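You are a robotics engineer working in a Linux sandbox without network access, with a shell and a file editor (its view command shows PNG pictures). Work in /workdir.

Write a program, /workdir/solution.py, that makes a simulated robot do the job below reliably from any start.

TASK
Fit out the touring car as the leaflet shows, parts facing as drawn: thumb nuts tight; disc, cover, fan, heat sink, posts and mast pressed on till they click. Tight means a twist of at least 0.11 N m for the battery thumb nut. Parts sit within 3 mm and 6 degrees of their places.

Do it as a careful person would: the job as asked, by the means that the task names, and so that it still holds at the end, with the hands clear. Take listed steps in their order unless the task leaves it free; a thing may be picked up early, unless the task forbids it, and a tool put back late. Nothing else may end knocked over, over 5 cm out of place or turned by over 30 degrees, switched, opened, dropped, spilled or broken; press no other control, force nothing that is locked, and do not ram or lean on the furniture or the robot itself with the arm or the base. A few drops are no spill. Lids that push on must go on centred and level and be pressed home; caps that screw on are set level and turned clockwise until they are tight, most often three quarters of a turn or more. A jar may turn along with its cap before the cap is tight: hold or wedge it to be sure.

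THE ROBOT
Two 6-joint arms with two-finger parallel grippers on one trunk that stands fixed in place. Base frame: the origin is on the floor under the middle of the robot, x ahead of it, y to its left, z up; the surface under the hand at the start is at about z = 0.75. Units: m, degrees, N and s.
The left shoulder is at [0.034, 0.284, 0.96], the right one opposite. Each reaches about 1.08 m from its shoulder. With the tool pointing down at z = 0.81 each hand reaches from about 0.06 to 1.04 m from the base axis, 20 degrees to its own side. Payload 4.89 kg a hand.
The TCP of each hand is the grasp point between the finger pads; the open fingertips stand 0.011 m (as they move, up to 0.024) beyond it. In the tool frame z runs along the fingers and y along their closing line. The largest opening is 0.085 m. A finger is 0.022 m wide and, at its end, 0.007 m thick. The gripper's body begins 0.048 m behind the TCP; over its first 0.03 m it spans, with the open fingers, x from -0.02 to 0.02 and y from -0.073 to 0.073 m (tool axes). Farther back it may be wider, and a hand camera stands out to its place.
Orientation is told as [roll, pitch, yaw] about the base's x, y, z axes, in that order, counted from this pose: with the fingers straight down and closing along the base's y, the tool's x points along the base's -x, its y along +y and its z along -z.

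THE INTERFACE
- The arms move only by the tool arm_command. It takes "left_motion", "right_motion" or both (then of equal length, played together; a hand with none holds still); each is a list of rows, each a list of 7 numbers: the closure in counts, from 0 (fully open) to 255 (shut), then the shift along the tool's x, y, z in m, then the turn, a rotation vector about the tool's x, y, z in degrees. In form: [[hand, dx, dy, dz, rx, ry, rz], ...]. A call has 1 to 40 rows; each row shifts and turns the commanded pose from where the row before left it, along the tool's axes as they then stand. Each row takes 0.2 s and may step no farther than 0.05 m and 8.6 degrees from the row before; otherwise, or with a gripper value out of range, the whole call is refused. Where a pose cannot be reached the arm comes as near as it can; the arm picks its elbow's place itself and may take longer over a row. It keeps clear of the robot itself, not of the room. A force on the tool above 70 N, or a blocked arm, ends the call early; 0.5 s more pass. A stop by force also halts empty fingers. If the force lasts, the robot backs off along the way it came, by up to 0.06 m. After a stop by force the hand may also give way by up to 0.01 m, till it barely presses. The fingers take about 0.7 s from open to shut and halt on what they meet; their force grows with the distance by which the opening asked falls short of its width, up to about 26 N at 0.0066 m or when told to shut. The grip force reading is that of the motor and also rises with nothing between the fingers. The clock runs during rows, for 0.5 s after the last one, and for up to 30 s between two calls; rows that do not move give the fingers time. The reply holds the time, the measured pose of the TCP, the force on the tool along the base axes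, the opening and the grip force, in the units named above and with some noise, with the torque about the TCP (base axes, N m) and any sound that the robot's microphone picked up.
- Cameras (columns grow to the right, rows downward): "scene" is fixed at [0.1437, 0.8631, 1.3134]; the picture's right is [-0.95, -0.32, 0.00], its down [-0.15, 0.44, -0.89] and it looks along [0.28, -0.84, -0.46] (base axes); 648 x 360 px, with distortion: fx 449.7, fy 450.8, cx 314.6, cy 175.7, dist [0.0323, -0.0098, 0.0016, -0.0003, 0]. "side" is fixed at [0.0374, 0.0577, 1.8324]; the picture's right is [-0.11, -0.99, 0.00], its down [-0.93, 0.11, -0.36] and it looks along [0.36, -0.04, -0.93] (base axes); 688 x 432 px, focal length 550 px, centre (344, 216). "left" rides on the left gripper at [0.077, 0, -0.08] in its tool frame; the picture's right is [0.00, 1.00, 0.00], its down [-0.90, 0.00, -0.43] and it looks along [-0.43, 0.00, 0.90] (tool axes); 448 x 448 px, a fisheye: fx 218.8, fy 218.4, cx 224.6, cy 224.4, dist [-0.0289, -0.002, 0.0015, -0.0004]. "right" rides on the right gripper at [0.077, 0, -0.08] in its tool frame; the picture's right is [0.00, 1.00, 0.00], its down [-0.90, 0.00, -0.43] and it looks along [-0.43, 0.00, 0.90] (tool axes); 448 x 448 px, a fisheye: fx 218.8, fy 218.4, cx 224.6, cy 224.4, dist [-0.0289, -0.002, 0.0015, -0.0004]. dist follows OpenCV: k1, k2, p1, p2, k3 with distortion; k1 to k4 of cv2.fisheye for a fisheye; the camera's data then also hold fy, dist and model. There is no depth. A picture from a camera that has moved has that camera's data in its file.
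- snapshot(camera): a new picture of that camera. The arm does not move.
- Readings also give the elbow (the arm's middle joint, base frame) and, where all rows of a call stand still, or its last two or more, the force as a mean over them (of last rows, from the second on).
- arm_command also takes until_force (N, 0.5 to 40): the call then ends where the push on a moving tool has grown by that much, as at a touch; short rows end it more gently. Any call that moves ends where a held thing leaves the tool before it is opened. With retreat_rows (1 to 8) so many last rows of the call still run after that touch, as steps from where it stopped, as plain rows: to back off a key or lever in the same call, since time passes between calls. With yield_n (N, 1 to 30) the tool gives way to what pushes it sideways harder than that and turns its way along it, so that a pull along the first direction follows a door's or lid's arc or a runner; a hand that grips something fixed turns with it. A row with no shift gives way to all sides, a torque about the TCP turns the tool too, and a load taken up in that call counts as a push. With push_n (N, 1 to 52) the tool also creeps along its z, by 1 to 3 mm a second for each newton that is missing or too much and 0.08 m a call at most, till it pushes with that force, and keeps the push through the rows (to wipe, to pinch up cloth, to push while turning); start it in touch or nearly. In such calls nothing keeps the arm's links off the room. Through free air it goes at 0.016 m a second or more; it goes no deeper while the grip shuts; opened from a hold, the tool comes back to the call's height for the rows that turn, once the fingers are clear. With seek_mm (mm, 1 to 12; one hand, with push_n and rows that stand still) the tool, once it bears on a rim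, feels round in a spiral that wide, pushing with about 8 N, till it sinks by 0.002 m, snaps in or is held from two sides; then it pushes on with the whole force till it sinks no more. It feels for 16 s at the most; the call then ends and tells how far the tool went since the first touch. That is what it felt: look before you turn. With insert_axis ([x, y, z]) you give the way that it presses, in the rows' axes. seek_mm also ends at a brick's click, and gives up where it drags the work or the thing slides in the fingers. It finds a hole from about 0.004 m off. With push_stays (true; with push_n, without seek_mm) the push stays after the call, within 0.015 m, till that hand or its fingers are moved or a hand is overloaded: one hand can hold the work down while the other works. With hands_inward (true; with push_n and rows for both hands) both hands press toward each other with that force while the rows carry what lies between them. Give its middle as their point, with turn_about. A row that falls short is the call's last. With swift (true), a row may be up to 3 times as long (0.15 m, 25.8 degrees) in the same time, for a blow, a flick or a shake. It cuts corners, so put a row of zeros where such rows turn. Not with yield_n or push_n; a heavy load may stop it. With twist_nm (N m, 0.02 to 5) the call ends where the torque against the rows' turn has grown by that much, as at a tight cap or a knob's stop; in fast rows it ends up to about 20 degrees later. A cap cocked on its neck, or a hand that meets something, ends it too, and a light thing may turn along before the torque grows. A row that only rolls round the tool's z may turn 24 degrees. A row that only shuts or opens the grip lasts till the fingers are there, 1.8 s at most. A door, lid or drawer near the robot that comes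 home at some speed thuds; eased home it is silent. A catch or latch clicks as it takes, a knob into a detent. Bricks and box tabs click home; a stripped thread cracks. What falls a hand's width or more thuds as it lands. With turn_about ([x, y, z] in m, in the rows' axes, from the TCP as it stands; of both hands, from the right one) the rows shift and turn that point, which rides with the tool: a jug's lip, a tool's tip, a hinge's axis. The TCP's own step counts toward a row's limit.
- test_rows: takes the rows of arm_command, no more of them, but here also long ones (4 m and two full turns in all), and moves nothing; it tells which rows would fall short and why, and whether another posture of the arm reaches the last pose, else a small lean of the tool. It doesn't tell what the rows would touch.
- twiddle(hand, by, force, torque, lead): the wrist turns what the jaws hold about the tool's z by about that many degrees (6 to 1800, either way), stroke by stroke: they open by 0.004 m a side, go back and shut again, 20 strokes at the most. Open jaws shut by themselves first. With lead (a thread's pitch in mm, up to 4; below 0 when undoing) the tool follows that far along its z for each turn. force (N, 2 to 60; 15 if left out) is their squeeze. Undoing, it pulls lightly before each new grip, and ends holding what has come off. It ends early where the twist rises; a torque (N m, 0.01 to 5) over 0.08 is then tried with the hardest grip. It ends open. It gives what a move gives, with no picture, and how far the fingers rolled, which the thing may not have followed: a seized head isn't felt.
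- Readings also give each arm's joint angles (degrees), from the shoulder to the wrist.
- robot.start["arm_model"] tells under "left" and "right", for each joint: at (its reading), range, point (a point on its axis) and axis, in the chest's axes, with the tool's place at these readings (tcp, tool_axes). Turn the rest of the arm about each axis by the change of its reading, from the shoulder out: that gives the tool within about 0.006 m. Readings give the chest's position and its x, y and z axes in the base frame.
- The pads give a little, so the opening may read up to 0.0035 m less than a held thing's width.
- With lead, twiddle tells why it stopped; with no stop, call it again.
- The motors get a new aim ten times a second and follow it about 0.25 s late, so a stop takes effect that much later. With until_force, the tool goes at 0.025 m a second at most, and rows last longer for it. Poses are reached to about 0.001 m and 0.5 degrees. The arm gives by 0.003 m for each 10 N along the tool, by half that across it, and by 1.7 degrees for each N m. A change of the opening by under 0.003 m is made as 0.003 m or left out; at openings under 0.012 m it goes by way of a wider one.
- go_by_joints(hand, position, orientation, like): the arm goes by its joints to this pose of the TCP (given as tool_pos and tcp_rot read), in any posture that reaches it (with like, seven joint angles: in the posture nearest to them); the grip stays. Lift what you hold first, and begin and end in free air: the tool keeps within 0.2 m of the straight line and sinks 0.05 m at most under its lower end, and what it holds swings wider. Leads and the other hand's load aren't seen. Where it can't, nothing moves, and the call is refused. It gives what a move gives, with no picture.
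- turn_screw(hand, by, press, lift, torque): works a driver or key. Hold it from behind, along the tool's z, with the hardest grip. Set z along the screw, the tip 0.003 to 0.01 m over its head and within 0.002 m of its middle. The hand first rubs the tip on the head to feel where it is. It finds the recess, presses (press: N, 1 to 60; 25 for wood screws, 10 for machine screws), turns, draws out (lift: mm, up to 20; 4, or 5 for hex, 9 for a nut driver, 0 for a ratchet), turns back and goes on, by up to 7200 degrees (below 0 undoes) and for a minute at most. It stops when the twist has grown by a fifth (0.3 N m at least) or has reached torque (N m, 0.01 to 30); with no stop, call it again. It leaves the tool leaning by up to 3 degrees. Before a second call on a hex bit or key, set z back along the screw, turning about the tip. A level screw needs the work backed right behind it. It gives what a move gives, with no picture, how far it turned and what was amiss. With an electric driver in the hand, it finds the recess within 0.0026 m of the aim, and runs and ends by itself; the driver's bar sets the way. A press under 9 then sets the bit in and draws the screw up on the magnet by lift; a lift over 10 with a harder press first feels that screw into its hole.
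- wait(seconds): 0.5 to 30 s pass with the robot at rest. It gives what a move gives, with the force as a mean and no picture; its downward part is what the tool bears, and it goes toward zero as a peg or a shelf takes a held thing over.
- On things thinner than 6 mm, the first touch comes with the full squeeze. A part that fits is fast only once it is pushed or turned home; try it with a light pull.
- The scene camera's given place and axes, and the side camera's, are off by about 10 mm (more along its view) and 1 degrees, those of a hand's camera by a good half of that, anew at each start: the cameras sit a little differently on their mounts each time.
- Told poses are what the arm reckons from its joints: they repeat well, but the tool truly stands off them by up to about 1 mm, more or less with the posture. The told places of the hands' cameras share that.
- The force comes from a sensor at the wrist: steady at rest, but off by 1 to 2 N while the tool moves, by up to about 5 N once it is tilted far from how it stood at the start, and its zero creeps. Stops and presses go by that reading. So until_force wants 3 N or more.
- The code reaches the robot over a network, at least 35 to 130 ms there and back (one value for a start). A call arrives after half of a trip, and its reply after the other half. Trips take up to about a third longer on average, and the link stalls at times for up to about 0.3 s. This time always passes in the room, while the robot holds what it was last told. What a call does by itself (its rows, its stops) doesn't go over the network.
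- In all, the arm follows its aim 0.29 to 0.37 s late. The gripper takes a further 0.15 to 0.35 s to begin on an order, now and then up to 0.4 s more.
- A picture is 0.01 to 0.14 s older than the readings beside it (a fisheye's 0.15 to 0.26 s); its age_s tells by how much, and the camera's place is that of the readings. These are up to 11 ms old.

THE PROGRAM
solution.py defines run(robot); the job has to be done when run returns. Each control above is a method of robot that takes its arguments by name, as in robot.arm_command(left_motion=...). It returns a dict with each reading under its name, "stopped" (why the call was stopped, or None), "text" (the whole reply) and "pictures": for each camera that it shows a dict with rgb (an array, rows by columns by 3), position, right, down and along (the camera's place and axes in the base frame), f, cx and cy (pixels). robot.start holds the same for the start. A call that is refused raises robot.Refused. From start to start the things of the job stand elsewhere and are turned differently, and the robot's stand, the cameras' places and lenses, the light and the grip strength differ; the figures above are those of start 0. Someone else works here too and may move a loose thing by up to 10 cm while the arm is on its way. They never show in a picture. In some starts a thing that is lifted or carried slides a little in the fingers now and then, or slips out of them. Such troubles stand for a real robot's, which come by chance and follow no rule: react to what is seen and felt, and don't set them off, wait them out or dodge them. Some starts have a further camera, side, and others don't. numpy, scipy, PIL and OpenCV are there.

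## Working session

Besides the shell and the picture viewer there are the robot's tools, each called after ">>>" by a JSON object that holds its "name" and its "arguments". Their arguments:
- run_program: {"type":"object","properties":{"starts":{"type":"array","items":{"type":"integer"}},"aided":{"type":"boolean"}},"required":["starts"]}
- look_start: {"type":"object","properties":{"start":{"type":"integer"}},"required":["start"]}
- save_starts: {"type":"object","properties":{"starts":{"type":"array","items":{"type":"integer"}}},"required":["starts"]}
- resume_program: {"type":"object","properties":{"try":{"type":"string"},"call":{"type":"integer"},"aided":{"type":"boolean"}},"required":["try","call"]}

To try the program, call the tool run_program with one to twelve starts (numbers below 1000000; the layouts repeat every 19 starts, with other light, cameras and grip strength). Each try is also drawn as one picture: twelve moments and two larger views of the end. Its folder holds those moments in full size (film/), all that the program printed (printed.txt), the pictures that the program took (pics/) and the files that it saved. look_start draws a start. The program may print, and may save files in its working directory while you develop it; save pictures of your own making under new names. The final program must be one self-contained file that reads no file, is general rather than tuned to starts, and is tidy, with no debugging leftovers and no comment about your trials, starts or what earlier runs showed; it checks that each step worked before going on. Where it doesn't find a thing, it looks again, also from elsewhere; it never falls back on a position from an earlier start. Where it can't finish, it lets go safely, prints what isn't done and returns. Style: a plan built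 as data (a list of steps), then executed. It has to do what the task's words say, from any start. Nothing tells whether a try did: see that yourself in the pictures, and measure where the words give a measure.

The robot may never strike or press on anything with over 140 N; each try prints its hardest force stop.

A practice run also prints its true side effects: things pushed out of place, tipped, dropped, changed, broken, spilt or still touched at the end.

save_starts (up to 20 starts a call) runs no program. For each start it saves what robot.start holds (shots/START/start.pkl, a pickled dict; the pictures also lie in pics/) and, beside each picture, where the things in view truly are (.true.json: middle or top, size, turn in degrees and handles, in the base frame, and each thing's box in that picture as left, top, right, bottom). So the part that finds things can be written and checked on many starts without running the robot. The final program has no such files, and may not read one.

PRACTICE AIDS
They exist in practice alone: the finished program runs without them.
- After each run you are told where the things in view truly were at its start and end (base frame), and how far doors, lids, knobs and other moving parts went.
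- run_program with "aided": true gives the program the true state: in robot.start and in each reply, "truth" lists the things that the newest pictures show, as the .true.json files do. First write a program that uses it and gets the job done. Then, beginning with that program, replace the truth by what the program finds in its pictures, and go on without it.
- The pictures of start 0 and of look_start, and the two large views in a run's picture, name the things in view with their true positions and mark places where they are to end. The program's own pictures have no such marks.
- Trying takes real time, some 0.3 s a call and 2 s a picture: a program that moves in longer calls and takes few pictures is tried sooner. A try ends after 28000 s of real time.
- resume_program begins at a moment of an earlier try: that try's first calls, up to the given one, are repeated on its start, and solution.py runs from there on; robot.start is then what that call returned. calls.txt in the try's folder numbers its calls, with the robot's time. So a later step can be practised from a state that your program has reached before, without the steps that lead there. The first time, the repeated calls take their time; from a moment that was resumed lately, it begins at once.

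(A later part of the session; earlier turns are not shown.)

```bash
cd /workdir && wc -l src/*.py dev/*.py && cat src/10_geometry.py src/20_models.py
```

```text
   215 src/10_geometry.py
   257 src/20_models.py
   186 src/30_vision.py
   137 src/35_colour.py
   132 src/40_arm.py
   241 src/45_search.py
   182 src/50_planning.py
    78 src/55_calibration.py
    79 src/60_cell.py
    28 dev/base0.py
    58 dev/base1.py
    50 dev/calib_sift.py
    18 dev/camlib.py
    20 dev/data.py
    19 dev/fake.py
  1505 dev/lib.py
    82 dev/tools.py
     6 dev/x_base.py
    27 dev/x_close.py
     6 dev/x_survey.py
  3326 total
"""Fit out the touring car as its leaflet shows.

Every part, the car and the hand are modelled as unions of convex prisms. The hand cameras find
the models in the room, a planner picks grips that clear the surroundings, and each part is
seated by touch and then checked by eye. Lengths are in millimetres, angles in degrees and poses
are 4 x 4 matrices.
"""
from dataclasses import dataclass, field
from functools import cached_property, lru_cache
from itertools import product

import cv2
import numpy as np
from scipy.ndimage import gaussian_filter
from scipy.spatial.transform import Rotation

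cv2.setNumThreads(1)

# ---------------------------------------------------------------------------------------------
# Poses and solids
# ---------------------------------------------------------------------------------------------

X, Y, Z = np.eye(3)
SAME = np.eye(4)


def pose_of(rotation, position):
    pose = np.eye(4)
    pose[:3, :3], pose[:3, 3] = rotation, position
    return pose


def shift(x=0.0, y=0.0, z=0.0):
    return pose_of(np.eye(3), (x, y, z))


def turn(axis, degrees=1.0):
    return pose_of(cv2.Rodrigues(np.radians(degrees) * np.asarray(axis, float))[0], 0)


def inverse(pose):
    return pose_of(pose[:3, :3].T, -pose[:3, 3] @ pose[:3, :3])


def moved(pose, points):
    return points @ pose[:3, :3].T + pose[:3, 3]


def placed(pose, position):
    return pose_of(pose[:3, :3], position)


def rotation_vector(pose):
    return Rotation.from_matrix(pose[:3, :3]).as_rotvec(degrees=True)


def angle_between(a, b):
    cosine = ((a[:3, :3] * b[:3, :3]).sum() - 1) / 2
    return float(np.degrees(np.arccos(np.clip(cosine, -1, 1))))


def length(vectors):
    return np.sqrt(np.einsum("...i,...i->...", vectors, vectors))


def unit(vectors):
    return vectors / (length(vectors)[..., None] + 1e-12)


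def spread(count):
    """The middles of so many equal pieces of the range from 0 to 1."""
    count = max(1, int(round(count)))
    return (np.arange(count) + 0.5) / count


@dataclass
class Prism:
    """A convex, anticlockwise outline drawn out along the z axis of a frame."""
    paint: str
    outline: np.ndarray
    span: tuple
    frame: np.ndarray

    @cached_property
    def corners(self):
        rings = [np.c_[self.outline, np.full(len(self.outline), z)] for z in self.span]
        return moved(self.frame, np.array(rings))

    @cached_property
    def normals(self):
        sides = unit(np.roll(self.outline, -1, 0) - self.outline)
        local = np.vstack([np.c_[sides[:, 1], -sides[:, 0], 0 * sides[:, 0]], -Z, Z])
        return local @ self.frame[:3, :3].T

    @cached_property
    def offsets(self):
        low, high = self.corners
        return (self.normals * np.vstack([low, low[0], high[0]])).sum(1)

    def edges(self):
        """Each edge as its two ends and the normals of its two faces."""
        (low, high), normals, count = self.corners, self.normals, len(self.outline)
        for i in range(count):
            yield low[i], high[i], normals[i], normals[(i - 1) % count]
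            yield low[i], low[(i + 1) % count], normals[i], normals[-2]
            yield high[i], high[(i + 1) % count], normals[i], normals[-1]

    def skin(self, step):
        """Points on the faces about a step apart, as rows of place, normal and area."""
        (low, high), rows = self.corners, []
        rise = high[0] - low[0]
        for a, b, normal in zip(low, np.roll(low, -1, 0), self.normals):
            shares = list(product(spread(length(b - a) / step), spread(length(rise) / step)))
            area = length(b - a) * length(rise) / len(shares)
            rows += [[*(a + u * (b - a) + v * rise), *normal, area] for u, v in shares]
        least, size = self.outline.min(0), np.ptp(self.outline, axis=0)
        grid = least + size * np.array(list(product(*map(spread, size / step))))
        area = size.prod() / len(grid)
        for z, normal in zip(self.span, self.normals[-2:]):
            points = moved(self.frame, np.c_[grid, np.full(len(grid), z)])
            inside = (points @ self.normals[:-2].T <= self.offsets[:-2] + 1e-6).all(1)
            rows += [[*point, *normal, area] for point in points[inside]]
        return np.array(rows)


def extent(size):
    """A pair of bounds as it stands, or a size centred on zero."""
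    return tuple(sorted(size)) if np.ndim(size) else (-size / 2, size / 2)


def slab(paint, outline, z, frame=SAME):
    return Prism(paint, np.array(outline, float), extent(z), frame)


def box(paint, x, y, z, frame=SAME):
    (x0, x1), (y0, y1) = extent(x), extent(y)
    return slab(paint, [(x0, y0), (x1, y0), (x1, y1), (x0, y1)], z, frame)


def arc(x, y, radius, start, end, count):
    angles = np.radians(start + (end - start) * spread(count))
    radius *= 1 + np.radians((end - start) / count) ** 2 / 12
    return list(np.c_[x + radius * np.cos(angles), y + radius * np.sin(angles)])


def rod(paint, diameter, z, frame=SAME):
    return slab(paint, arc(0, 0, diameter / 2, 0, 360, 12 if diameter < 10 else 20), z, frame)


class Solid:
    """A union of prisms, with what is needed to draw it, fit it and keep clear of it."""

    def __init__(self, prisms, step=1.5):
        self.prisms, self.step = prisms, step
        self.normals = np.vstack([p.normals for p in prisms])
        self.offsets = np.concatenate([p.offsets for p in prisms])
        self.sizes = np.array([len(p.offsets) for p in prisms])
        self.paints = np.array([p.paint for p in prisms])
        corners = [p.corners.reshape(-1, 3) for p in prisms]
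        self.middles = np.array([c.mean(0) for c in corners])
        self.radii = np.array([length(c - c.mean(0)).max() for c in corners])
        self.corners = np.vstack(corners)
        self.radius = length(self.corners).max()

    def clearance(self, points):
        """How far the points are outside the solid, at least; below zero inside."""
        gaps = points @ self.normals.T - self.offsets
        return np.maximum.reduceat(gaps, np.cumsum(self.sizes) - self.sizes, -1).min(-1)

    def cast(self, origin, rays):
        """Where unit rays from one origin first meet the solid: distance, prism and normal."""
        count = len(rays)
        axis, towards = unit(rays.sum(0)), self.middles - origin
        cone = np.arccos(np.clip((rays @ axis).min(initial=1), -1, 1))
        widths = np.arcsin(np.minimum(self.radii / length(towards), 1))
        near = np.arccos(np.clip(unit(towards) @ axis, -1, 1)) < cone + widths
        near |= length(towards) < self.radii
        if not count or not near.any():
            return np.full(count, np.inf), np.zeros(count, int), np.zeros((count, 3))
        faces, sizes = np.repeat(near, self.sizes), self.sizes[near]
        normals, starts = self.normals[faces], np.cumsum(sizes) - sizes
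        slopes = (normals @ rays.T + 1e-9).astype(np.float32)
        depths = (self.offsets[faces] - normals @ origin).astype(np.float32)[:, None] / slopes
        entries = np.where(slopes < 0, depths, -np.inf)
        enter = np.maximum.reduceat(entries, starts)
        leave = np.minimum.reduceat(np.where(slopes > 0, depths, np.inf), starts)
        enter[(enter > leave) | (enter < 0)] = np.inf
        distance = enter.min(0)
        return distance, np.flatnonzero(near)[enter.argmin(0)], normals[(entries == distance).argmax(0)]

    @cached_property
    def edges(self):
        """Points on the edges, as rows of place, direction and the normals of both faces."""
        rows = np.array([[*(a + share * (b - a)), *unit(b - a), *first, *second]
                         for prism in self.prisms for a, b, first, second in prism.edges()
                         if length(b - a) > 0.6 for share in spread(length(b - a) / self.step)])
        return rows[self.outermost(rows[:, :3], -0.3)]

    def outermost(self, points, least):
        pieces = np.array_split(points, 1 + len(points) // 1000)
        return np.concatenate([self.clearance(piece) > least for piece in pieces])

    @lru_cache(maxsize=None)
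    def skin(self, step):
        """The outer surface, as rows of place, normal and area, and the paint of each row."""
        pieces = [prism.skin(step) for prism in self.prisms]
        rows, paints = np.vstack(pieces), np.repeat(self.paints, [len(p) for p in pieces])
        outer = self.outermost(rows[:, :3] + 0.02 * rows[:, 3:6], 0) & (rows[:, 6] > 0.05 * step ** 2)
        return rows[outer], paints[outer]

    @cached_property
    def cloud(self):
        return np.vstack([self.edges[:, :3], self.skin(self.step)[0][:, :3]])


# ---------------------------------------------------------------------------------------------
# The parts, each in a frame that is level and faces forward when the part is seated
# ---------------------------------------------------------------------------------------------

ALONG_X, ALONG_Y = turn(Y, 90), turn(X, -90)
TWO_WAYS = [SAME, turn(Z, 180)]
FOUR_WAYS = [turn(Z, angle) for angle in range(0, 360, 90)]
ANY_WAY = [turn(Z, angle) for angle in range(0, 360, 15)]
EITHER_FACE = [SAME, turn(X, 180)]


@dataclass
class Handle:
    """Two opposite patches for the pads, a width apart along the y axis of a frame."""
    frame: np.ndarray
    width: float
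    size: tuple
    round: bool = False


def flats(x, y, z, axes="xyz"):
    """The handles of a box, closed on along the named axes."""
    bounds = np.array([extent(x), extent(y), extent(z)], float)
    sizes, centre = np.ptp(bounds, axis=1), shift(*bounds.mean(1))
    frames = {"x": (turn(Z, 90), [1, 0, 2]), "y": (SAME, [0, 1, 2]), "z": (turn(X, 90), [0, 2, 1])}
    return [Handle(centre @ frame, sizes[b], (sizes[a], sizes[c])) for frame, (a, b, c) in map(frames.get, axes)]


def rounds(diameter, z, frame=SAME):
    """The handles of a cylinder, closed on across its axis."""
    low, high = extent(z)
    return [Handle(frame @ shift(z=(low + high) / 2) @ spin, diameter, (0, high - low), True)
            for spin in ANY_WAY[:12]]


def face(z):
    """The thin span of something printed on a face at this height."""
    return z, z + np.sign(z) * 0.05


def stadium(paint, width, span, z, frame=SAME):
    centre = (span - width) / 2
    return slab(paint, arc(0, centre, width / 2, 0, 180, 8) + arc(0, -centre, width / 2, 180, 360, 8), z, frame)


def rim(paint, x, y, wall, z, frame=SAME):
    """Four walls round an opening of x by y."""
    return ([box(paint, (side * x / 2, side * (x / 2 + wall)), y + 2 * wall, z, frame) for side in (1, -1)]
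            + [box(paint, x, (side * y / 2, side * (y / 2 + wall)), z, frame) for side in (1, -1)])


@dataclass(eq=False)
class Kind:
    """A kind of part: its shape, the paints that give it away, its like turns and its handles."""
    name: str
    prisms: list
    marks: tuple
    turns: list
    handles: list
    count: int = 1

    @cached_property
    def solid(self):
        return Solid(self.prisms)


MOTOR = Kind(
    "motor",
    [rod("ivory", 34.5, (17.5, 25), ALONG_Y), rod("steel", 36, (8.5, 17.5), ALONG_Y),
     rod("teal", 36, (-17.3, 8.5), ALONG_Y), rod("steel", 36, (-25, -17.3), ALONG_Y),
     rod("steel", 3, (-29.5, -25), ALONG_Y), rod("brass", 10.5, (-35, -29.5), ALONG_Y)],
    ("teal",), [turn(Y, angle) for angle in range(0, 360, 15)], rounds(36, (-25, 17), ALONG_Y))
CONTROLLER = Kind(
    "speed controller",
    [box("yellow", 34, 32, (-10.5, 4.3)), box("black", 32, 30.5, (4.3, 7.5))]
    + rim("black", 26.4, 26.4, 2.4, (7.5, 10.5)),
    ("yellow",), TWO_WAYS, flats(34, 32, (-10.5, 4.3), "xy"))
RECEIVER = Kind(
    "receiver",
    [box("cream", 30, 22, 16), box("green", 25, 17.5, face(8))],
    ("green", "cream"), TWO_WAYS, flats(30, 22, 16))
SERVO = Kind(
    "servo",
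    [box("black", 40, 20, (-20.5, -12.5)), box("ruby", 40, 20, (-12.5, 4.3)), box("black", 40, 20, (4.3, 12.3)),
     rod("black", 15.5, (12.3, 15.3), shift(9.8)), rod("brass", 5, (15.3, 20.5), shift(9.8))],
    ("ruby",), [SAME], flats(40, 20, (-20.5, 12.3), "xy"))
HEAT_SINK = Kind(
    "heat sink",
    [box("purple", 37, 26, (-2, 8))]
    + [slab("purple", [(side * x, z) for x, z in [(5, -2), (13.5, -8), (18.5, -8), (18.5, -2)][::side]], 26,
            turn(X, 90)) for side in (1, -1)],
    ("purple",), TWO_WAYS, flats(37, 26, 16, "x") + flats(37, 26, (-2, 8), "y"))
FAN = Kind(
    "fan",
    [box("black", 25, 25, 11), rod("amber", 22, face(5.5)), rod("black", 9.6, face(5.55))],
    ("amber", "black"), FOUR_WAYS, flats(25, 25, 11, "xy"))
COVER = Kind(
    "cover",
    [box("blue", 37, 29, (4, 6.5))] + rim("blue", 31.4, 23.4, 2.8, (-6.5, 4)),
    ("blue",), TWO_WAYS, flats(37, 29, 13, "xy"))
DISC = Kind(
    "disc",
    [rod("white", 20, 9), rod("shade", 6, face(-4.5))],
    ("white",), ANY_WAY, rounds(20, 9))
FOAM = Kind(
    "foam bumper",
    [slab("foam", [(18, -25), (18, 25)] + arc(-5.6, 53.3, 12.6, 25, 180, 5) + arc(-5.6, -53.3, 12.6, 180, 335, 5),
          18)]
    + [rod("shade", 7, face(z), shift(-7.6, y)) for y in (30, -30) for z in (9, -9)],
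    ("foam",), EITHER_FACE, flats(36, 50, 18, "x"))
TRANSPONDER = Kind(
    "transponder",
    [box("coral", 17, 24, 12), box("white", 14, 14, face(6))],
    ("coral",), TWO_WAYS, flats(17, 24, 12))
BATTERY = Kind(
    "battery",
    [box("black", 96, 47, 25), box("teal", 80, 38, face(12.5)), box("white", (3.8, 37.3), 31, face(12.55))],
    ("teal",), [SAME], flats(96, 47, 25, "yz"))
PLATE = Kind(
    "bumper plate",
    [stadium("orange", 18, 78, (-6, -3.2)), box("orange", 6.6, 27, (-3.2, 6))]
    + [rod("shade", 7.3, (-6.05, -3.15), shift(0, y)) for y in (30, -30)],
    ("orange",), TWO_WAYS, flats(6.6, 27, (-3.2, 6), "xy"))
STRAP = Kind(
    "strap",
    [stadium("red", 18, 138, (-6, -3.2), turn(Z, 90)), box("red", 55.5, 7, (-3.2, 6))]
    + [rod("shade", 5.5, (-6.05, -3.15), shift(x)) for x in (60, -60)],
    ("red",), TWO_WAYS, flats(55.5, 7, (-3.2, 6), "yx"))
MAST = Kind(
    "mast",
    [rod("black", 11.5, (-42.5, -27)), rod("green", 3, (-27, 35.5)), rod("black", 4.6, (35.5, 42.5))],
    ("green",), ANY_WAY, rounds(11.5, (-42.5, -27)))
NUT = Kind(
    "thumb nut",
    [rod("brass", 16, 11), rod("shade", 5, 11.1)],
    ("brass",), [spin @ flip for spin in ANY_WAY for flip in EITHER_FACE], rounds(16, 11), count=2)
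POST = Kind(
    "post",
    [rod("white", 13, (-23, -8)), rod("white", 7, (-8, 23)), rod("white", 14, (10.3, 12.4)),
     rod("shade", 7.5, face(-23))],
    ("white",), ANY_WAY, rounds(13, (-23, -8)) + rounds(7, (12.4, 23)), count=4)
KINDS = (MOTOR, CONTROLLER, RECEIVER, SERVO, HEAT_SINK, FAN, COVER, DISC, FOAM, TRANSPONDER, BATTERY, PLATE, STRAP,
         MAST, NUT, POST)


# ---------------------------------------------------------------------------------------------
# The car and its bench, in the car's frame: x forward, y left, z up from the board it stands on
# ---------------------------------------------------------------------------------------------

TABLE_TOP, DECK_TOP, WALL_X = -16.0, 29.0, -660.0
BOARD = (-399, 399), (-106, 202)
MAT = (-115, 335), (-276, 223)
TABLE = (-660, 660), (-600, 263)
BAYS = [(85, -36, 17, 24, 33), (0, -33, 96, 47, 36), (72, 36, 40, 20, 41), (21, 36, 30, 22, 36),
        (-25, 36, 34, 32, 35), (-73, 32, 36, 50, 40)]
BAY_PLAY, BAY_WALL = 1.4, 3.0


def car_prisms():
    prisms = [box("stand", 174, 126, (0, DECK_TOP)), box("stand", (-156, 190), 30, (0, 26)),
              box("stand", (170, 190), 66, (0, 26)),
              box("dark", 200, 116, (26, DECK_TOP)), box("dark", (-156, 170), 46, (26, DECK_TOP)),
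              box("dark", (167, 196), 102, (26, DECK_TOP)), box("dark", (-158, -139), 72, (72, 75.5)),
              rod("blue", 5, 220, shift(0, 3, 34.3) @ ALONG_X), rod("steel", 4.5, (DECK_TOP, 38), shift(-87, -49))]
    for x, y, long, wide, top in BAYS:
        prisms += rim("steel", long + BAY_PLAY, wide + BAY_PLAY, BAY_WALL, (DECK_TOP, top), shift(x, y))
    for side in (1, -1):
        prisms += [rod("steel", 6.4, (DECK_TOP, 60), shift(184, side * 30)),
                   rod("steel", 6.4, (75.5, 84), shift(-150, side * 28)),
                   rod("blue", 8.5, (DECK_TOP, 54), shift(side * 60, -33)),
                   rod("steel", 4.5, (54, 67.5), shift(side * 60, -33)),
                   box("dark", (side * 110, side * 145), 36, (DECK_TOP, 64)),
                   box("dark", (side * 134, side * 139), 76, (64, 90)),
                   box("dark", (side * 108, side * 146), 138, (26, 38)),
                   box("dark", (side * 120, side * 138), 138, (38, 67))]
        for end in (1, -1):
            prisms += [box("stand", (end * 99, end * 106), (side * 26, side * 44), (0, DECK_TOP)),
                       rod("dark", 63, (side * 69, side * 93), shift(end * 128, 0, 50.3) @ ALONG_Y),
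                       rod("dark", 15, 54, shift(end * 124, side * 42, 62) @ turn((side * 20, -end * 14, 0)))]
    return prisms


CAR = Solid(car_prisms(), step=2)
FIXTURES = Solid(rim("cream", 37.4, 51.4, BAY_WALL, (0, 6), shift(-254, -51))
                 + [rod("cream", 6, (0, 5), shift(x, y)) for x in (265, 345) for y in (123, 173)])
BIN = Solid([box("white", (420, 690), (-355, 11), (TABLE_TOP, 80)), box("teal", (445, 670), (-335, -10), (80, 110))],
            step=6)
LEAFLET = Solid([box("white", 420, (0, 297), (-3, 0), shift(z=1) @ turn(Z, 180) @ turn(X, 61)),
                 box("white", 420, (-194, -4), (-3, 0))], step=6)
BOARD_TOP = Solid([box("board", *BOARD, (-0.1, 0))], step=6)
BAY_TOPS = Solid(
    [box(paint, long + BAY_PLAY + grow, wide + BAY_PLAY + grow, (top - 0.1, top + lift), shift(x, y))
     for x, y, long, wide, top in BAYS for paint, grow, lift in (("steel", 2 * BAY_WALL, 0), ("dark", 0, 0.02))],
    step=3)
WHEELS = Solid([prism for prism in CAR.prisms if prism.corners[..., 2].max() > 62])


def within(points, bounds, margin=0.0):
    (x0, x1), (y0, y1) = bounds
    x, y = points[..., 0], points[..., 1]
    return (x > x0 + margin) & (x < x1 - margin) & (y > y0 + margin) & (y < y1 - margin)


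def ground(points):
    """The height of the board or the table under these points."""
    return np.where(within(points, BOARD), 0.0, TABLE_TOP)


# ---------------------------------------------------------------------------------------------
# The hand, in its tool frame
# ---------------------------------------------------------------------------------------------

WIDE_OPEN, PAD_WIDTH, PAD_LENGTH = 85.0, 22.0, 37.5


def counts_for(opening):
    return float(np.interp(opening, [0, 13.2, 28.2, 52.3, 85.1], [255, 215, 170, 100, 0]))


def fingertip(opening):
    """How far the fingertips stand beyond the grasp point at this opening."""
    return np.sqrt(57.5 ** 2 - (opening / 2 - 5.7) ** 2) - 33.2


def hand_blocks(narrow, wide):
    """The hand between two openings as blocks that run back from a front.

    Each row holds the bounds in x, the bounds in the distance from the middle along y, the front
    along z, and the room that the block needs beyond the usual margin.
    """
    inner, outer, tip = narrow / 2, wide / 2, fingertip(narrow)
    return np.array([(-11, 11, inner, outer + 7, tip, 0),
                     (-7.5, 7.5, inner, outer + 13.2, tip - 7.5, 0),
                     (-20, 20, inner + 1, outer + 17, tip - 36, 0.5),
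                     (-15, 15, inner + 1, outer + 33, tip - 42, 1),
                     (-20, 20, 0, max(outer + 33, 64), -48, 1.5),
                     (-40, 40, 0, 45, -78, 4),
                     (-52, 52, 0, 52, -135, 6),
                     (0, 100, 0, 22, -62, 5)])


@lru_cache(maxsize=None)
def finger_pads(opening):
    tip = fingertip(opening)
    outline = arc(6.2, tip - 4.5, 4.5, 0, 90, 4) + arc(-6.8, tip - 4.5, 4.5, 90, 180, 4)
    outline += [(-11.3, tip - PAD_LENGTH), (10.7, tip - PAD_LENGTH)]
    return Solid([slab("dark", outline, (side * (opening / 2 + 0.15), side * (opening / 2 + 6.8)), turn(X, 90))
                  for side in (1, -1)])


@lru_cache(maxsize=None)
def hand_solid(opening):
    """What of the hand can stand in its camera's way."""
    return Solid([box("dark", (x0 - 0.5, x1 + 0.5), (side * near, side * (far + 0.5)), (-110, front + 0.5))
                  for x0, x1, near, far, front, _ in hand_blocks(opening, opening)[:6] for side in (1, -1)])
```

```bash
cd /workdir && cat src/40_arm.py src/50_planning.py src/60_cell.py
```

```text
# ---------------------------------------------------------------------------------------------
# The arms
# ---------------------------------------------------------------------------------------------

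HAND_DOWN = turn(Y, 180)
TRUNK = Solid([box("dark", (-200, 150), 1100, (0, 960))])
ROW_SHIFT, ROW_TURN, ROW_COUNT = 45.0, 8.2, 40


class Trouble(Exception):
    """Something did not go as planned."""


def signed_angle(a, b, axis):
    return np.degrees(np.arctan2(np.cross(a, b) @ axis, a @ b - (a @ axis) * (b @ axis)))


def wrapped(angle, middle=0.0):
    return (angle - middle + 180) % 360 - 180 + middle


class Linkage:
    """The six joints of an arm in the base frame, kept in the posture that they start in."""

    def __init__(self, model, chest):
        used = [i for i, (low, high) in enumerate(model["range"]) if high > low]
        self.angles, self.ranges = np.array(model["at"])[used], np.array(model["range"])[used]
        self.axes = unit(np.array(model["axis"])[used] @ chest[:3, :3].T)
        self.points = moved(chest, 1000 * np.array(model["point"])[used])
        self.tool = chest @ pose_of(np.transpose(model["tool_axes"]), 1000 * np.array(model["tcp"]))
        self.wrist = self.points[4] + self.axes[4] * ((self.points[5] - self.points[4]) @ self.axes[4])

    def joint(self, index, change):
        return shift(*self.points[index]) @ turn(self.axes[index], change) @ shift(*-self.points[index])

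    def solve(self, tool, slack):
        """The joint angles for a tool pose and the places of elbow and wrist, or None."""
        axes, points, motion = self.axes, self.points, tool @ inverse(self.tool)
        up, across, wrist = axes[0], axes[1], moved(motion, self.wrist)
        reach = (wrist - points[0]) * (1, 1, 0)
        aside = (self.wrist - points[0]) @ across / length(reach)
        if abs(aside) > 0.8:
            return None
        ahead = np.cross(across, Z)
        first = signed_angle(ahead, reach, up) - up[2] * np.degrees(np.arcsin(aside))
        swung = inverse(self.joint(0, first)) @ motion
        last_axis = swung[:3, :3] @ axes[5]
        fifth_axis = unit(np.cross(across, last_axis)) * np.sign(np.cross(across, axes[5]) @ axes[4])
        pitch = signed_angle(axes[4], fifth_axis, across)
        fourth_point = moved(swung, self.wrist) + turn(across, pitch)[:3, :3] @ (points[3] - self.wrist)
        upper, lower, span = (v - (v @ across) * across for v in
                              (points[2] - points[1], points[3] - points[2], fourth_point - points[1]))
        cosine = (span @ span - upper @ upper - lower @ lower) / (2 * length(upper) * length(lower))
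        if abs(cosine) > 0.99 - slack / 500:
            return None
        third = np.degrees(np.arccos(cosine)) - signed_angle(upper, lower, across)
        second = signed_angle(upper + turn(across, third)[:3, :3] @ lower, span, across)
        levelled = inverse(turn(across, pitch)) @ swung
        fifth = signed_angle(axes[5], levelled[:3, :3] @ axes[5], axes[4])
        sixth = signed_angle(axes[4], (inverse(turn(axes[4], fifth)) @ levelled)[:3, :3] @ axes[4], axes[5])
        changes = np.array([first, second, third, second + third - pitch, fifth, sixth])
        angles = wrapped(self.angles + changes, self.ranges.mean(1))
        if (angles < self.ranges[:, 0] + slack).any() or (angles > self.ranges[:, 1] - slack).any():
            return None
        elbow = moved(self.joint(1, second), points[2])
        return angles, np.vstack([moved(self.joint(0, first), np.array([elbow, fourth_point])), wrist])


class Arm:
    """One arm with its hand and camera. Its poses are in the bench's frame, as it sees that."""

    def __init__(self, robot, side):
        self.robot, self.side, self.reading = robot, side, robot.start
        chest = pose_of(np.transpose(robot.start["chest axes"]), 1000 * np.array(robot.start["chest position"]))
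        self.linkage = Linkage(robot.start["arm_model"][side], chest)
        self.base, self.mount = SAME, CAMERA_MOUNT
        self.counts = counts_for(self.opening)

    def read(self, name):
        return np.array(self.reading[f"{self.side}_{name}"], float)

    @property
    def tool(self):
        rotation = Rotation.from_euler("xyz", self.read("tcp_rot"), degrees=True).as_matrix()
        return self.base @ pose_of(rotation, 1000 * self.read("tool_pos")) @ HAND_DOWN

    @property
    def opening(self):
        return 1000 * float(self.read("width"))

    def posture(self, tool, slack=6):
        """The joint angles for a tool pose and the places of elbow and wrist, or None."""
        solution = self.linkage.solve(inverse(self.base) @ tool, slack)
        return solution and (solution[0], moved(self.base, solution[1]))

    def rows(self, way, stride=ROW_SHIFT):
        rows, here = [], self.tool
        for there in way:
            twist = twist_between(here, there)
            count = int(np.ceil(max(length(twist[:3]) / stride, length(twist[3:]) / ROW_TURN, 1e-9)))
            for done in np.arange(count) / count:
                step = twist[:3] @ turn(twist[3:], done)[:3, :3] / count / 1000
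                rows.append([self.counts, *step.tolist(), *(twist[3:] / count).tolist()])
            here = there
        return rows

    def still(self, count):
        return [[self.counts] + [0.0] * 6] * count

    def send(self, rows, **options):
        """Play rows, and tell why they were stopped, if they were."""
        for start in range(0, len(rows), ROW_COUNT):
            self.reading = self.robot.arm_command(**{f"{self.side}_motion": rows[start:start + ROW_COUNT]}, **options)
            if self.reading["stopped"]:
                break
        return self.reading["stopped"]

    def follow(self, way, stride=ROW_SHIFT):
        """Go through free air along the poses of a way."""
        stopped = self.send(self.rows(way, stride) + self.still(1))
        if stopped:
            raise Trouble(f"the {self.side} arm was {stopped}")

    def set_opening(self, opening):
        self.counts = counts_for(opening)
        self.send(self.still(3))

    def picture(self):
        picture = self.robot.snapshot(camera=self.side)["pictures"][self.side]
        return View(picture, self)


# ---------------------------------------------------------------------------------------------
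# Keeping clear: the scene as points, routes and viewpoints
# ---------------------------------------------------------------------------------------------

CLOUD_LEVELS = (0, 48, 1.5), (48, 115, 4.0), (115, 330, 10.0)
ARM_RADIUS = 68.0


@dataclass(eq=False)
class Part:
    """One part, where it was last seen, and the seat that it has been fitted to."""
    kind: Kind
    pose: np.ndarray = None
    seat: object = None

    @property
    def place(self):
        return self.pose[:3, 3]


@dataclass
class Scene:
    parts: list
    leaflet: np.ndarray = None

    def things(self, without=None):
        """Everything that stands on the bench, as solids with their poses."""
        fixed = [(CAR, SAME), (FIXTURES, SAME), (BIN, SAME), (LEAFLET, self.leaflet)]
        loose = [(part.kind.solid, part.pose) for part in self.parts if part is not without]
        return [(solid, pose) for solid, pose in fixed + loose if pose is not None]

    def cloud(self, centre, without=None, levels=CLOUD_LEVELS):
        """Points on the bench and its things, the sparser the farther they are from a centre."""
        (x0, x1), (y0, y1) = BOARD
        points = [moved(pose, solid.cloud) for solid, pose in self.things(without)]
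        points += [np.linspace((*a, 0), (*b, 0), 600) for a, b in
                   (((x0, y0), (x1, y0)), ((x0, y1), (x1, y1)), ((x0, y0), (x0, y1)), ((x1, y0), (x1, y1)))]
        points, chosen = np.vstack(points), []
        for near, far, step in levels:
            steps = np.arange(-far, far, step)
            floor = centre + np.stack(np.meshgrid(steps, steps, [0]), -1).reshape(-1, 3)
            floor[:, 2] = ground(floor)
            ring = np.vstack([points, floor])
            distance = length(ring - centre)
            ring = ring[(distance >= near) & (distance < far)]
            chosen.append(ring[np.unique(np.floor(ring / step) @ (1, 2e3, 4e6), return_index=True)[1]])
        return np.vstack(chosen).astype(np.float32)


def headroom(tool, cloud, blocks, margin):
    """How far the hand can advance from a pose before it comes within a margin of a cloud."""
    x, y, z = moved(inverse(tool).astype(np.float32), cloud).T
    y, least = np.abs(y), np.inf
    near = (np.abs(x) < 115) & (y < 90)
    x, y, z = x[near], y[near], z[near]
    for x0, x1, y0, y1, front, extra in blocks.tolist():
        room = margin + extra
        inside = (x > x0 - room) & (x < x1 + room) & (y > y0 - room) & (y < y1 + room)
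        least = min(least, z[inside].min(initial=np.inf) - front - min(margin, 1 + margin ** 2 / 12) - extra)
    return least


def lean_of(tool):
    """The tilt that takes a hand from pointing straight down to this pose, as a rotation vector."""
    axis = np.cross(-Z, tool[:3, 2])
    return unit(axis) * np.degrees(np.arctan2(length(axis), -tool[2, 2]))


def spin_of(tool):
    return signed_angle(-X, (turn(lean_of(tool), -1) @ tool)[:3, 0], Z)


def hand_pose(place, spin, lean=(0, 0, 0)):
    return placed(turn(lean) @ turn(Z, spin) @ HAND_DOWN, place)


def raised(pose, height):
    return shift(z=height) @ pose


def sweep(start, end, spin):
    """Poses from one to another, close together, the hand spinning by so many degrees."""
    leans, first = np.array([lean_of(start), lean_of(end)]), spin_of(start)
    count = max(length(end[:3, 3] - start[:3, 3]) / 22, np.hypot(spin, length(leans[1] - leans[0])) / 8, 1)
    return [hand_pose(start[:3, 3] + share * (end - start)[:3, 3], first + share * spin,
                      leans[0] + share * (leans[1] - leans[0]))
            for share in np.linspace(0, 1, int(np.ceil(count)) + 1)[1:]]


class Planner:
    """Finds poses and ways for one arm that keep it off the scene, the wall and the other arm."""

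    def __init__(self, scene, arm, other):
        self.scene, self.arm, self.other = scene, arm, other

    def joints(self, tool, beside=None):
        """The joint angles for a pose in which the arm's links are free, or None."""
        posture = self.arm.posture(tool)
        if posture is None:
            return None
        angles, (elbow, forearm, wrist) = posture
        links = np.vstack([np.linspace(elbow, forearm, 5), (forearm + wrist) / 2, wrist])
        gaps = [links[:, 0] - WALL_X, links[:, 2] - 40, BIN.clearance(links),
                TRUNK.clearance(moved(inverse(self.arm.base), links))]
        if self.scene.leaflet is not None:
            gaps.append(LEAFLET.clearance(moved(inverse(self.scene.leaflet), links)))
        if beside is not None:
            gaps.append(length(np.vstack([links, tool[:3, 3]])[:, None] - beside) - ARM_RADIUS)
        return angles if min(gap.min() for gap in gaps) > ARM_RADIUS else None

    def other_links(self):
        tool = self.other.tool
        elbow, forearm, wrist = self.other.posture(tool, slack=-5)[1]
        return np.vstack([np.linspace(elbow, forearm, 5), np.linspace(wrist, tool[:3, 3], 4),
                          (tool @ self.other.mount)[:3, 3]])

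    def route(self, goal, load=None):
        """The lowest free way to a pose. A load is a part with the hand's pose in its frame."""
        start, blocks = self.arm.tool, hand_blocks(self.arm.opening, self.arm.opening)
        if load:
            corners = moved(inverse(load[1]), load[0].kind.solid.corners)
            low, high = corners.min(0), corners.max(0)
            blocks = np.vstack([blocks, (low[0], high[0], 0, max(-low[1], high[1]), high[2], 0)])
        middle = (start[:3, 3] + goal[:3, 3]) / 2
        reach = length(goal[:3, 3] - middle) + 330
        cloud = self.scene.cloud(middle, load and load[0], [(0, reach, 7.0)])
        beside, first, last = self.other_links(), self.arm.posture(start, slack=-5)[0], self.joints(goal)
        if last is None:
            raise Trouble("the pose is out of reach")
        expected = (last - first) @ (self.arm.linkage.axes[:, 2] * (1, 0, 0, 0, 0, 1))
        spin = wrapped(spin_of(goal) - spin_of(start), expected)

        def free(way):
            for pose in way:
                away = min(length(pose[:3, 3] - end[:3, 3]) for end in (start, goal))
                if away > 3 and (self.joints(pose, beside) is None
                                 or headroom(pose, cloud, blocks, min(10, away / 3)) < 0):
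                    return False
            return True

        direct = sweep(start, goal, spin)
        if free(direct):
            return direct
        for rise, inward in sorted(product(range(0, 280, 20), (0, 70, 150)), key=sum):
            height = min(start[2, 3], goal[2, 3]) + rise
            up, over = (shift(0, inward * (end[1, 3] < 60), max(height - end[2, 3], 0)) @ end for end in (start, goal))
            legs = sweep(start, up, 0), sweep(up, over, spin), sweep(over, goal, 0)
            if all(map(free, legs[::-1])):
                return sum(legs, [])
        raise Trouble("there is no free way")

    def effort(self, tool, angles, since):
        """What it takes to get to a pose from some joint angles, in about seconds."""
        return np.abs(angles - since).max() / 40 + length(tool[:3, 3] - self.arm.tool[:3, 3]) / 400

    def viewpoints(self, target, size, nearest, slants, part):
        """Hand poses that show a place of some size, or a part there, from no nearer than a distance."""
        cloud = self.scene.cloud(target, levels=[(0, 130, 5.0), (130, 430, 10.0)])
        screens = self.scene.things(part)
        blocks, beside = hand_blocks(WIDE_OPEN, WIDE_OPEN), self.other_links()
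        sight, found = turn(Y, -18)[:3, 2], []
        spots = target + size * np.array([0 * X, X / 2, -X / 2, Y / 2, -Y / 2])
        for spin, slant in product(range(0, 360, 30), slants):
            facing = turn(Z, spin) @ HAND_DOWN @ turn(Y, 18 - slant)
            for distance in nearest + np.array([0, 18, 40, 70, 110]):
                tool = placed(facing, target - facing[:3, :3] @ (distance * sight + CAMERA_MOUNT[:3, 3]))
                angles = self.joints(tool, beside) if headroom(tool, cloud, blocks, 9) > 3 else None
                if angles is not None:
                    eye = (tool @ CAMERA_MOUNT)[:3, 3]
                    found.append(Viewpoint(tool, angles, eye, 1 - hidden(eye, spots, screens).mean()))
                    break
        return found


@dataclass(eq=False)
class Viewpoint:
    tool: np.ndarray
    angles: np.ndarray
    eye: np.ndarray
    in_sight: float


# ---------------------------------------------------------------------------------------------
# The work cell: getting about and looking
# ---------------------------------------------------------------------------------------------

PARKS = {"left": hand_pose((380, 500, 1150), 0), "right": hand_pose((330, -350, 1170), 0)}
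SURVEY_COLUMNS = {"left": (380, 270, 140, 0), "right": (-140, -280, -420)}
SURVEY_ROWS = (200, 40, -150)


class Cell:
    """Both arms and what they know of the bench. One arm works while the other is parked."""

    def __init__(self, robot, scene):
        self.robot, self.scene = robot, scene
        self.arms = [Arm(robot, side) for side in ("left", "right")]
        self.planners = {arm: Planner(scene, arm, other) for arm, other in (self.arms, self.arms[::-1])}
        self.parked = set()

    def park(self, arm):
        if arm not in self.parked:
            arm.follow(self.planners[arm].route(arm.base @ PARKS[arm.side]))
            self.parked.add(arm)

    def call_up(self, arm):
        """Give an arm the bench to itself."""
        self.park(self.planners[arm].other)
        self.parked.discard(arm)
        return self.planners[arm]

    def go(self, arm, goal, load=None):
        arm.follow(self.call_up(arm).route(goal, load))

    def look(self, arm, target, size, nearest, count, slants=(20, 42), part=None):
        """Pictures of a place from directions that differ, are open and are easy to get to."""
        planner, views = self.call_up(arm), []
        if arm.opening < WIDE_OPEN - 2:
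            arm.set_opening(WIDE_OPEN)
        choices = planner.viewpoints(np.asarray(target, float), size, nearest, slants, part)

        def merit(choice):
            sight = unit(choice.eye - target)
            apart = min([length(sight - unit(view.eye - target)) for view in views], default=0)
            return (4 * choice.in_sight + 3 * min(apart, 0.9) - length(choice.eye - target) / 60
                    - 0.25 * planner.effort(choice.tool, choice.angles, angles))

        while choices and len(views) < count:
            angles = arm.posture(arm.tool, slack=-5)[0]
            choice = max(choices, key=merit)
            choices.remove(choice)
            try:
                way = planner.route(choice.tool)
            except Trouble:
                continue
            arm.follow(way)
            views.append(arm.picture())
        return views

    def get_bearings(self):
        """Find the bench and the leaflet, calibrate both cameras and picture the whole bench."""
        first = [View(self.robot.start["pictures"][arm.side], arm) for arm in self.arms]
        base = inverse(rough_bench(first))
        for arm in self.arms:
            arm.base = base
        self.scene.leaflet = find_leaflet(first)
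        survey = []
        for arm in self.arms:
            views = self.look(arm, (0, 20, 42), 60, 200, 6, (8, 30))
            calibrate(arm, views, [BOARD_TOP], (9, 6, 3))
            calibrate(arm, views, [BOARD_TOP, BAY_TOPS], (1.5, 1.0))
            self.scene.leaflet = find_leaflet(first + views)
            columns = SURVEY_COLUMNS[arm.side]
            for index, x in enumerate(sorted(columns, key=abs)):
                for y in SURVEY_ROWS[::(-1) ** index]:
                    views += self.look(arm, (x, y, 0), 30, 215, 1, (18,))
            print(arm.side, calibrate(arm, views, [BOARD_TOP, BAY_TOPS], (1.0, 0.8)))
            survey += views
        return survey
```

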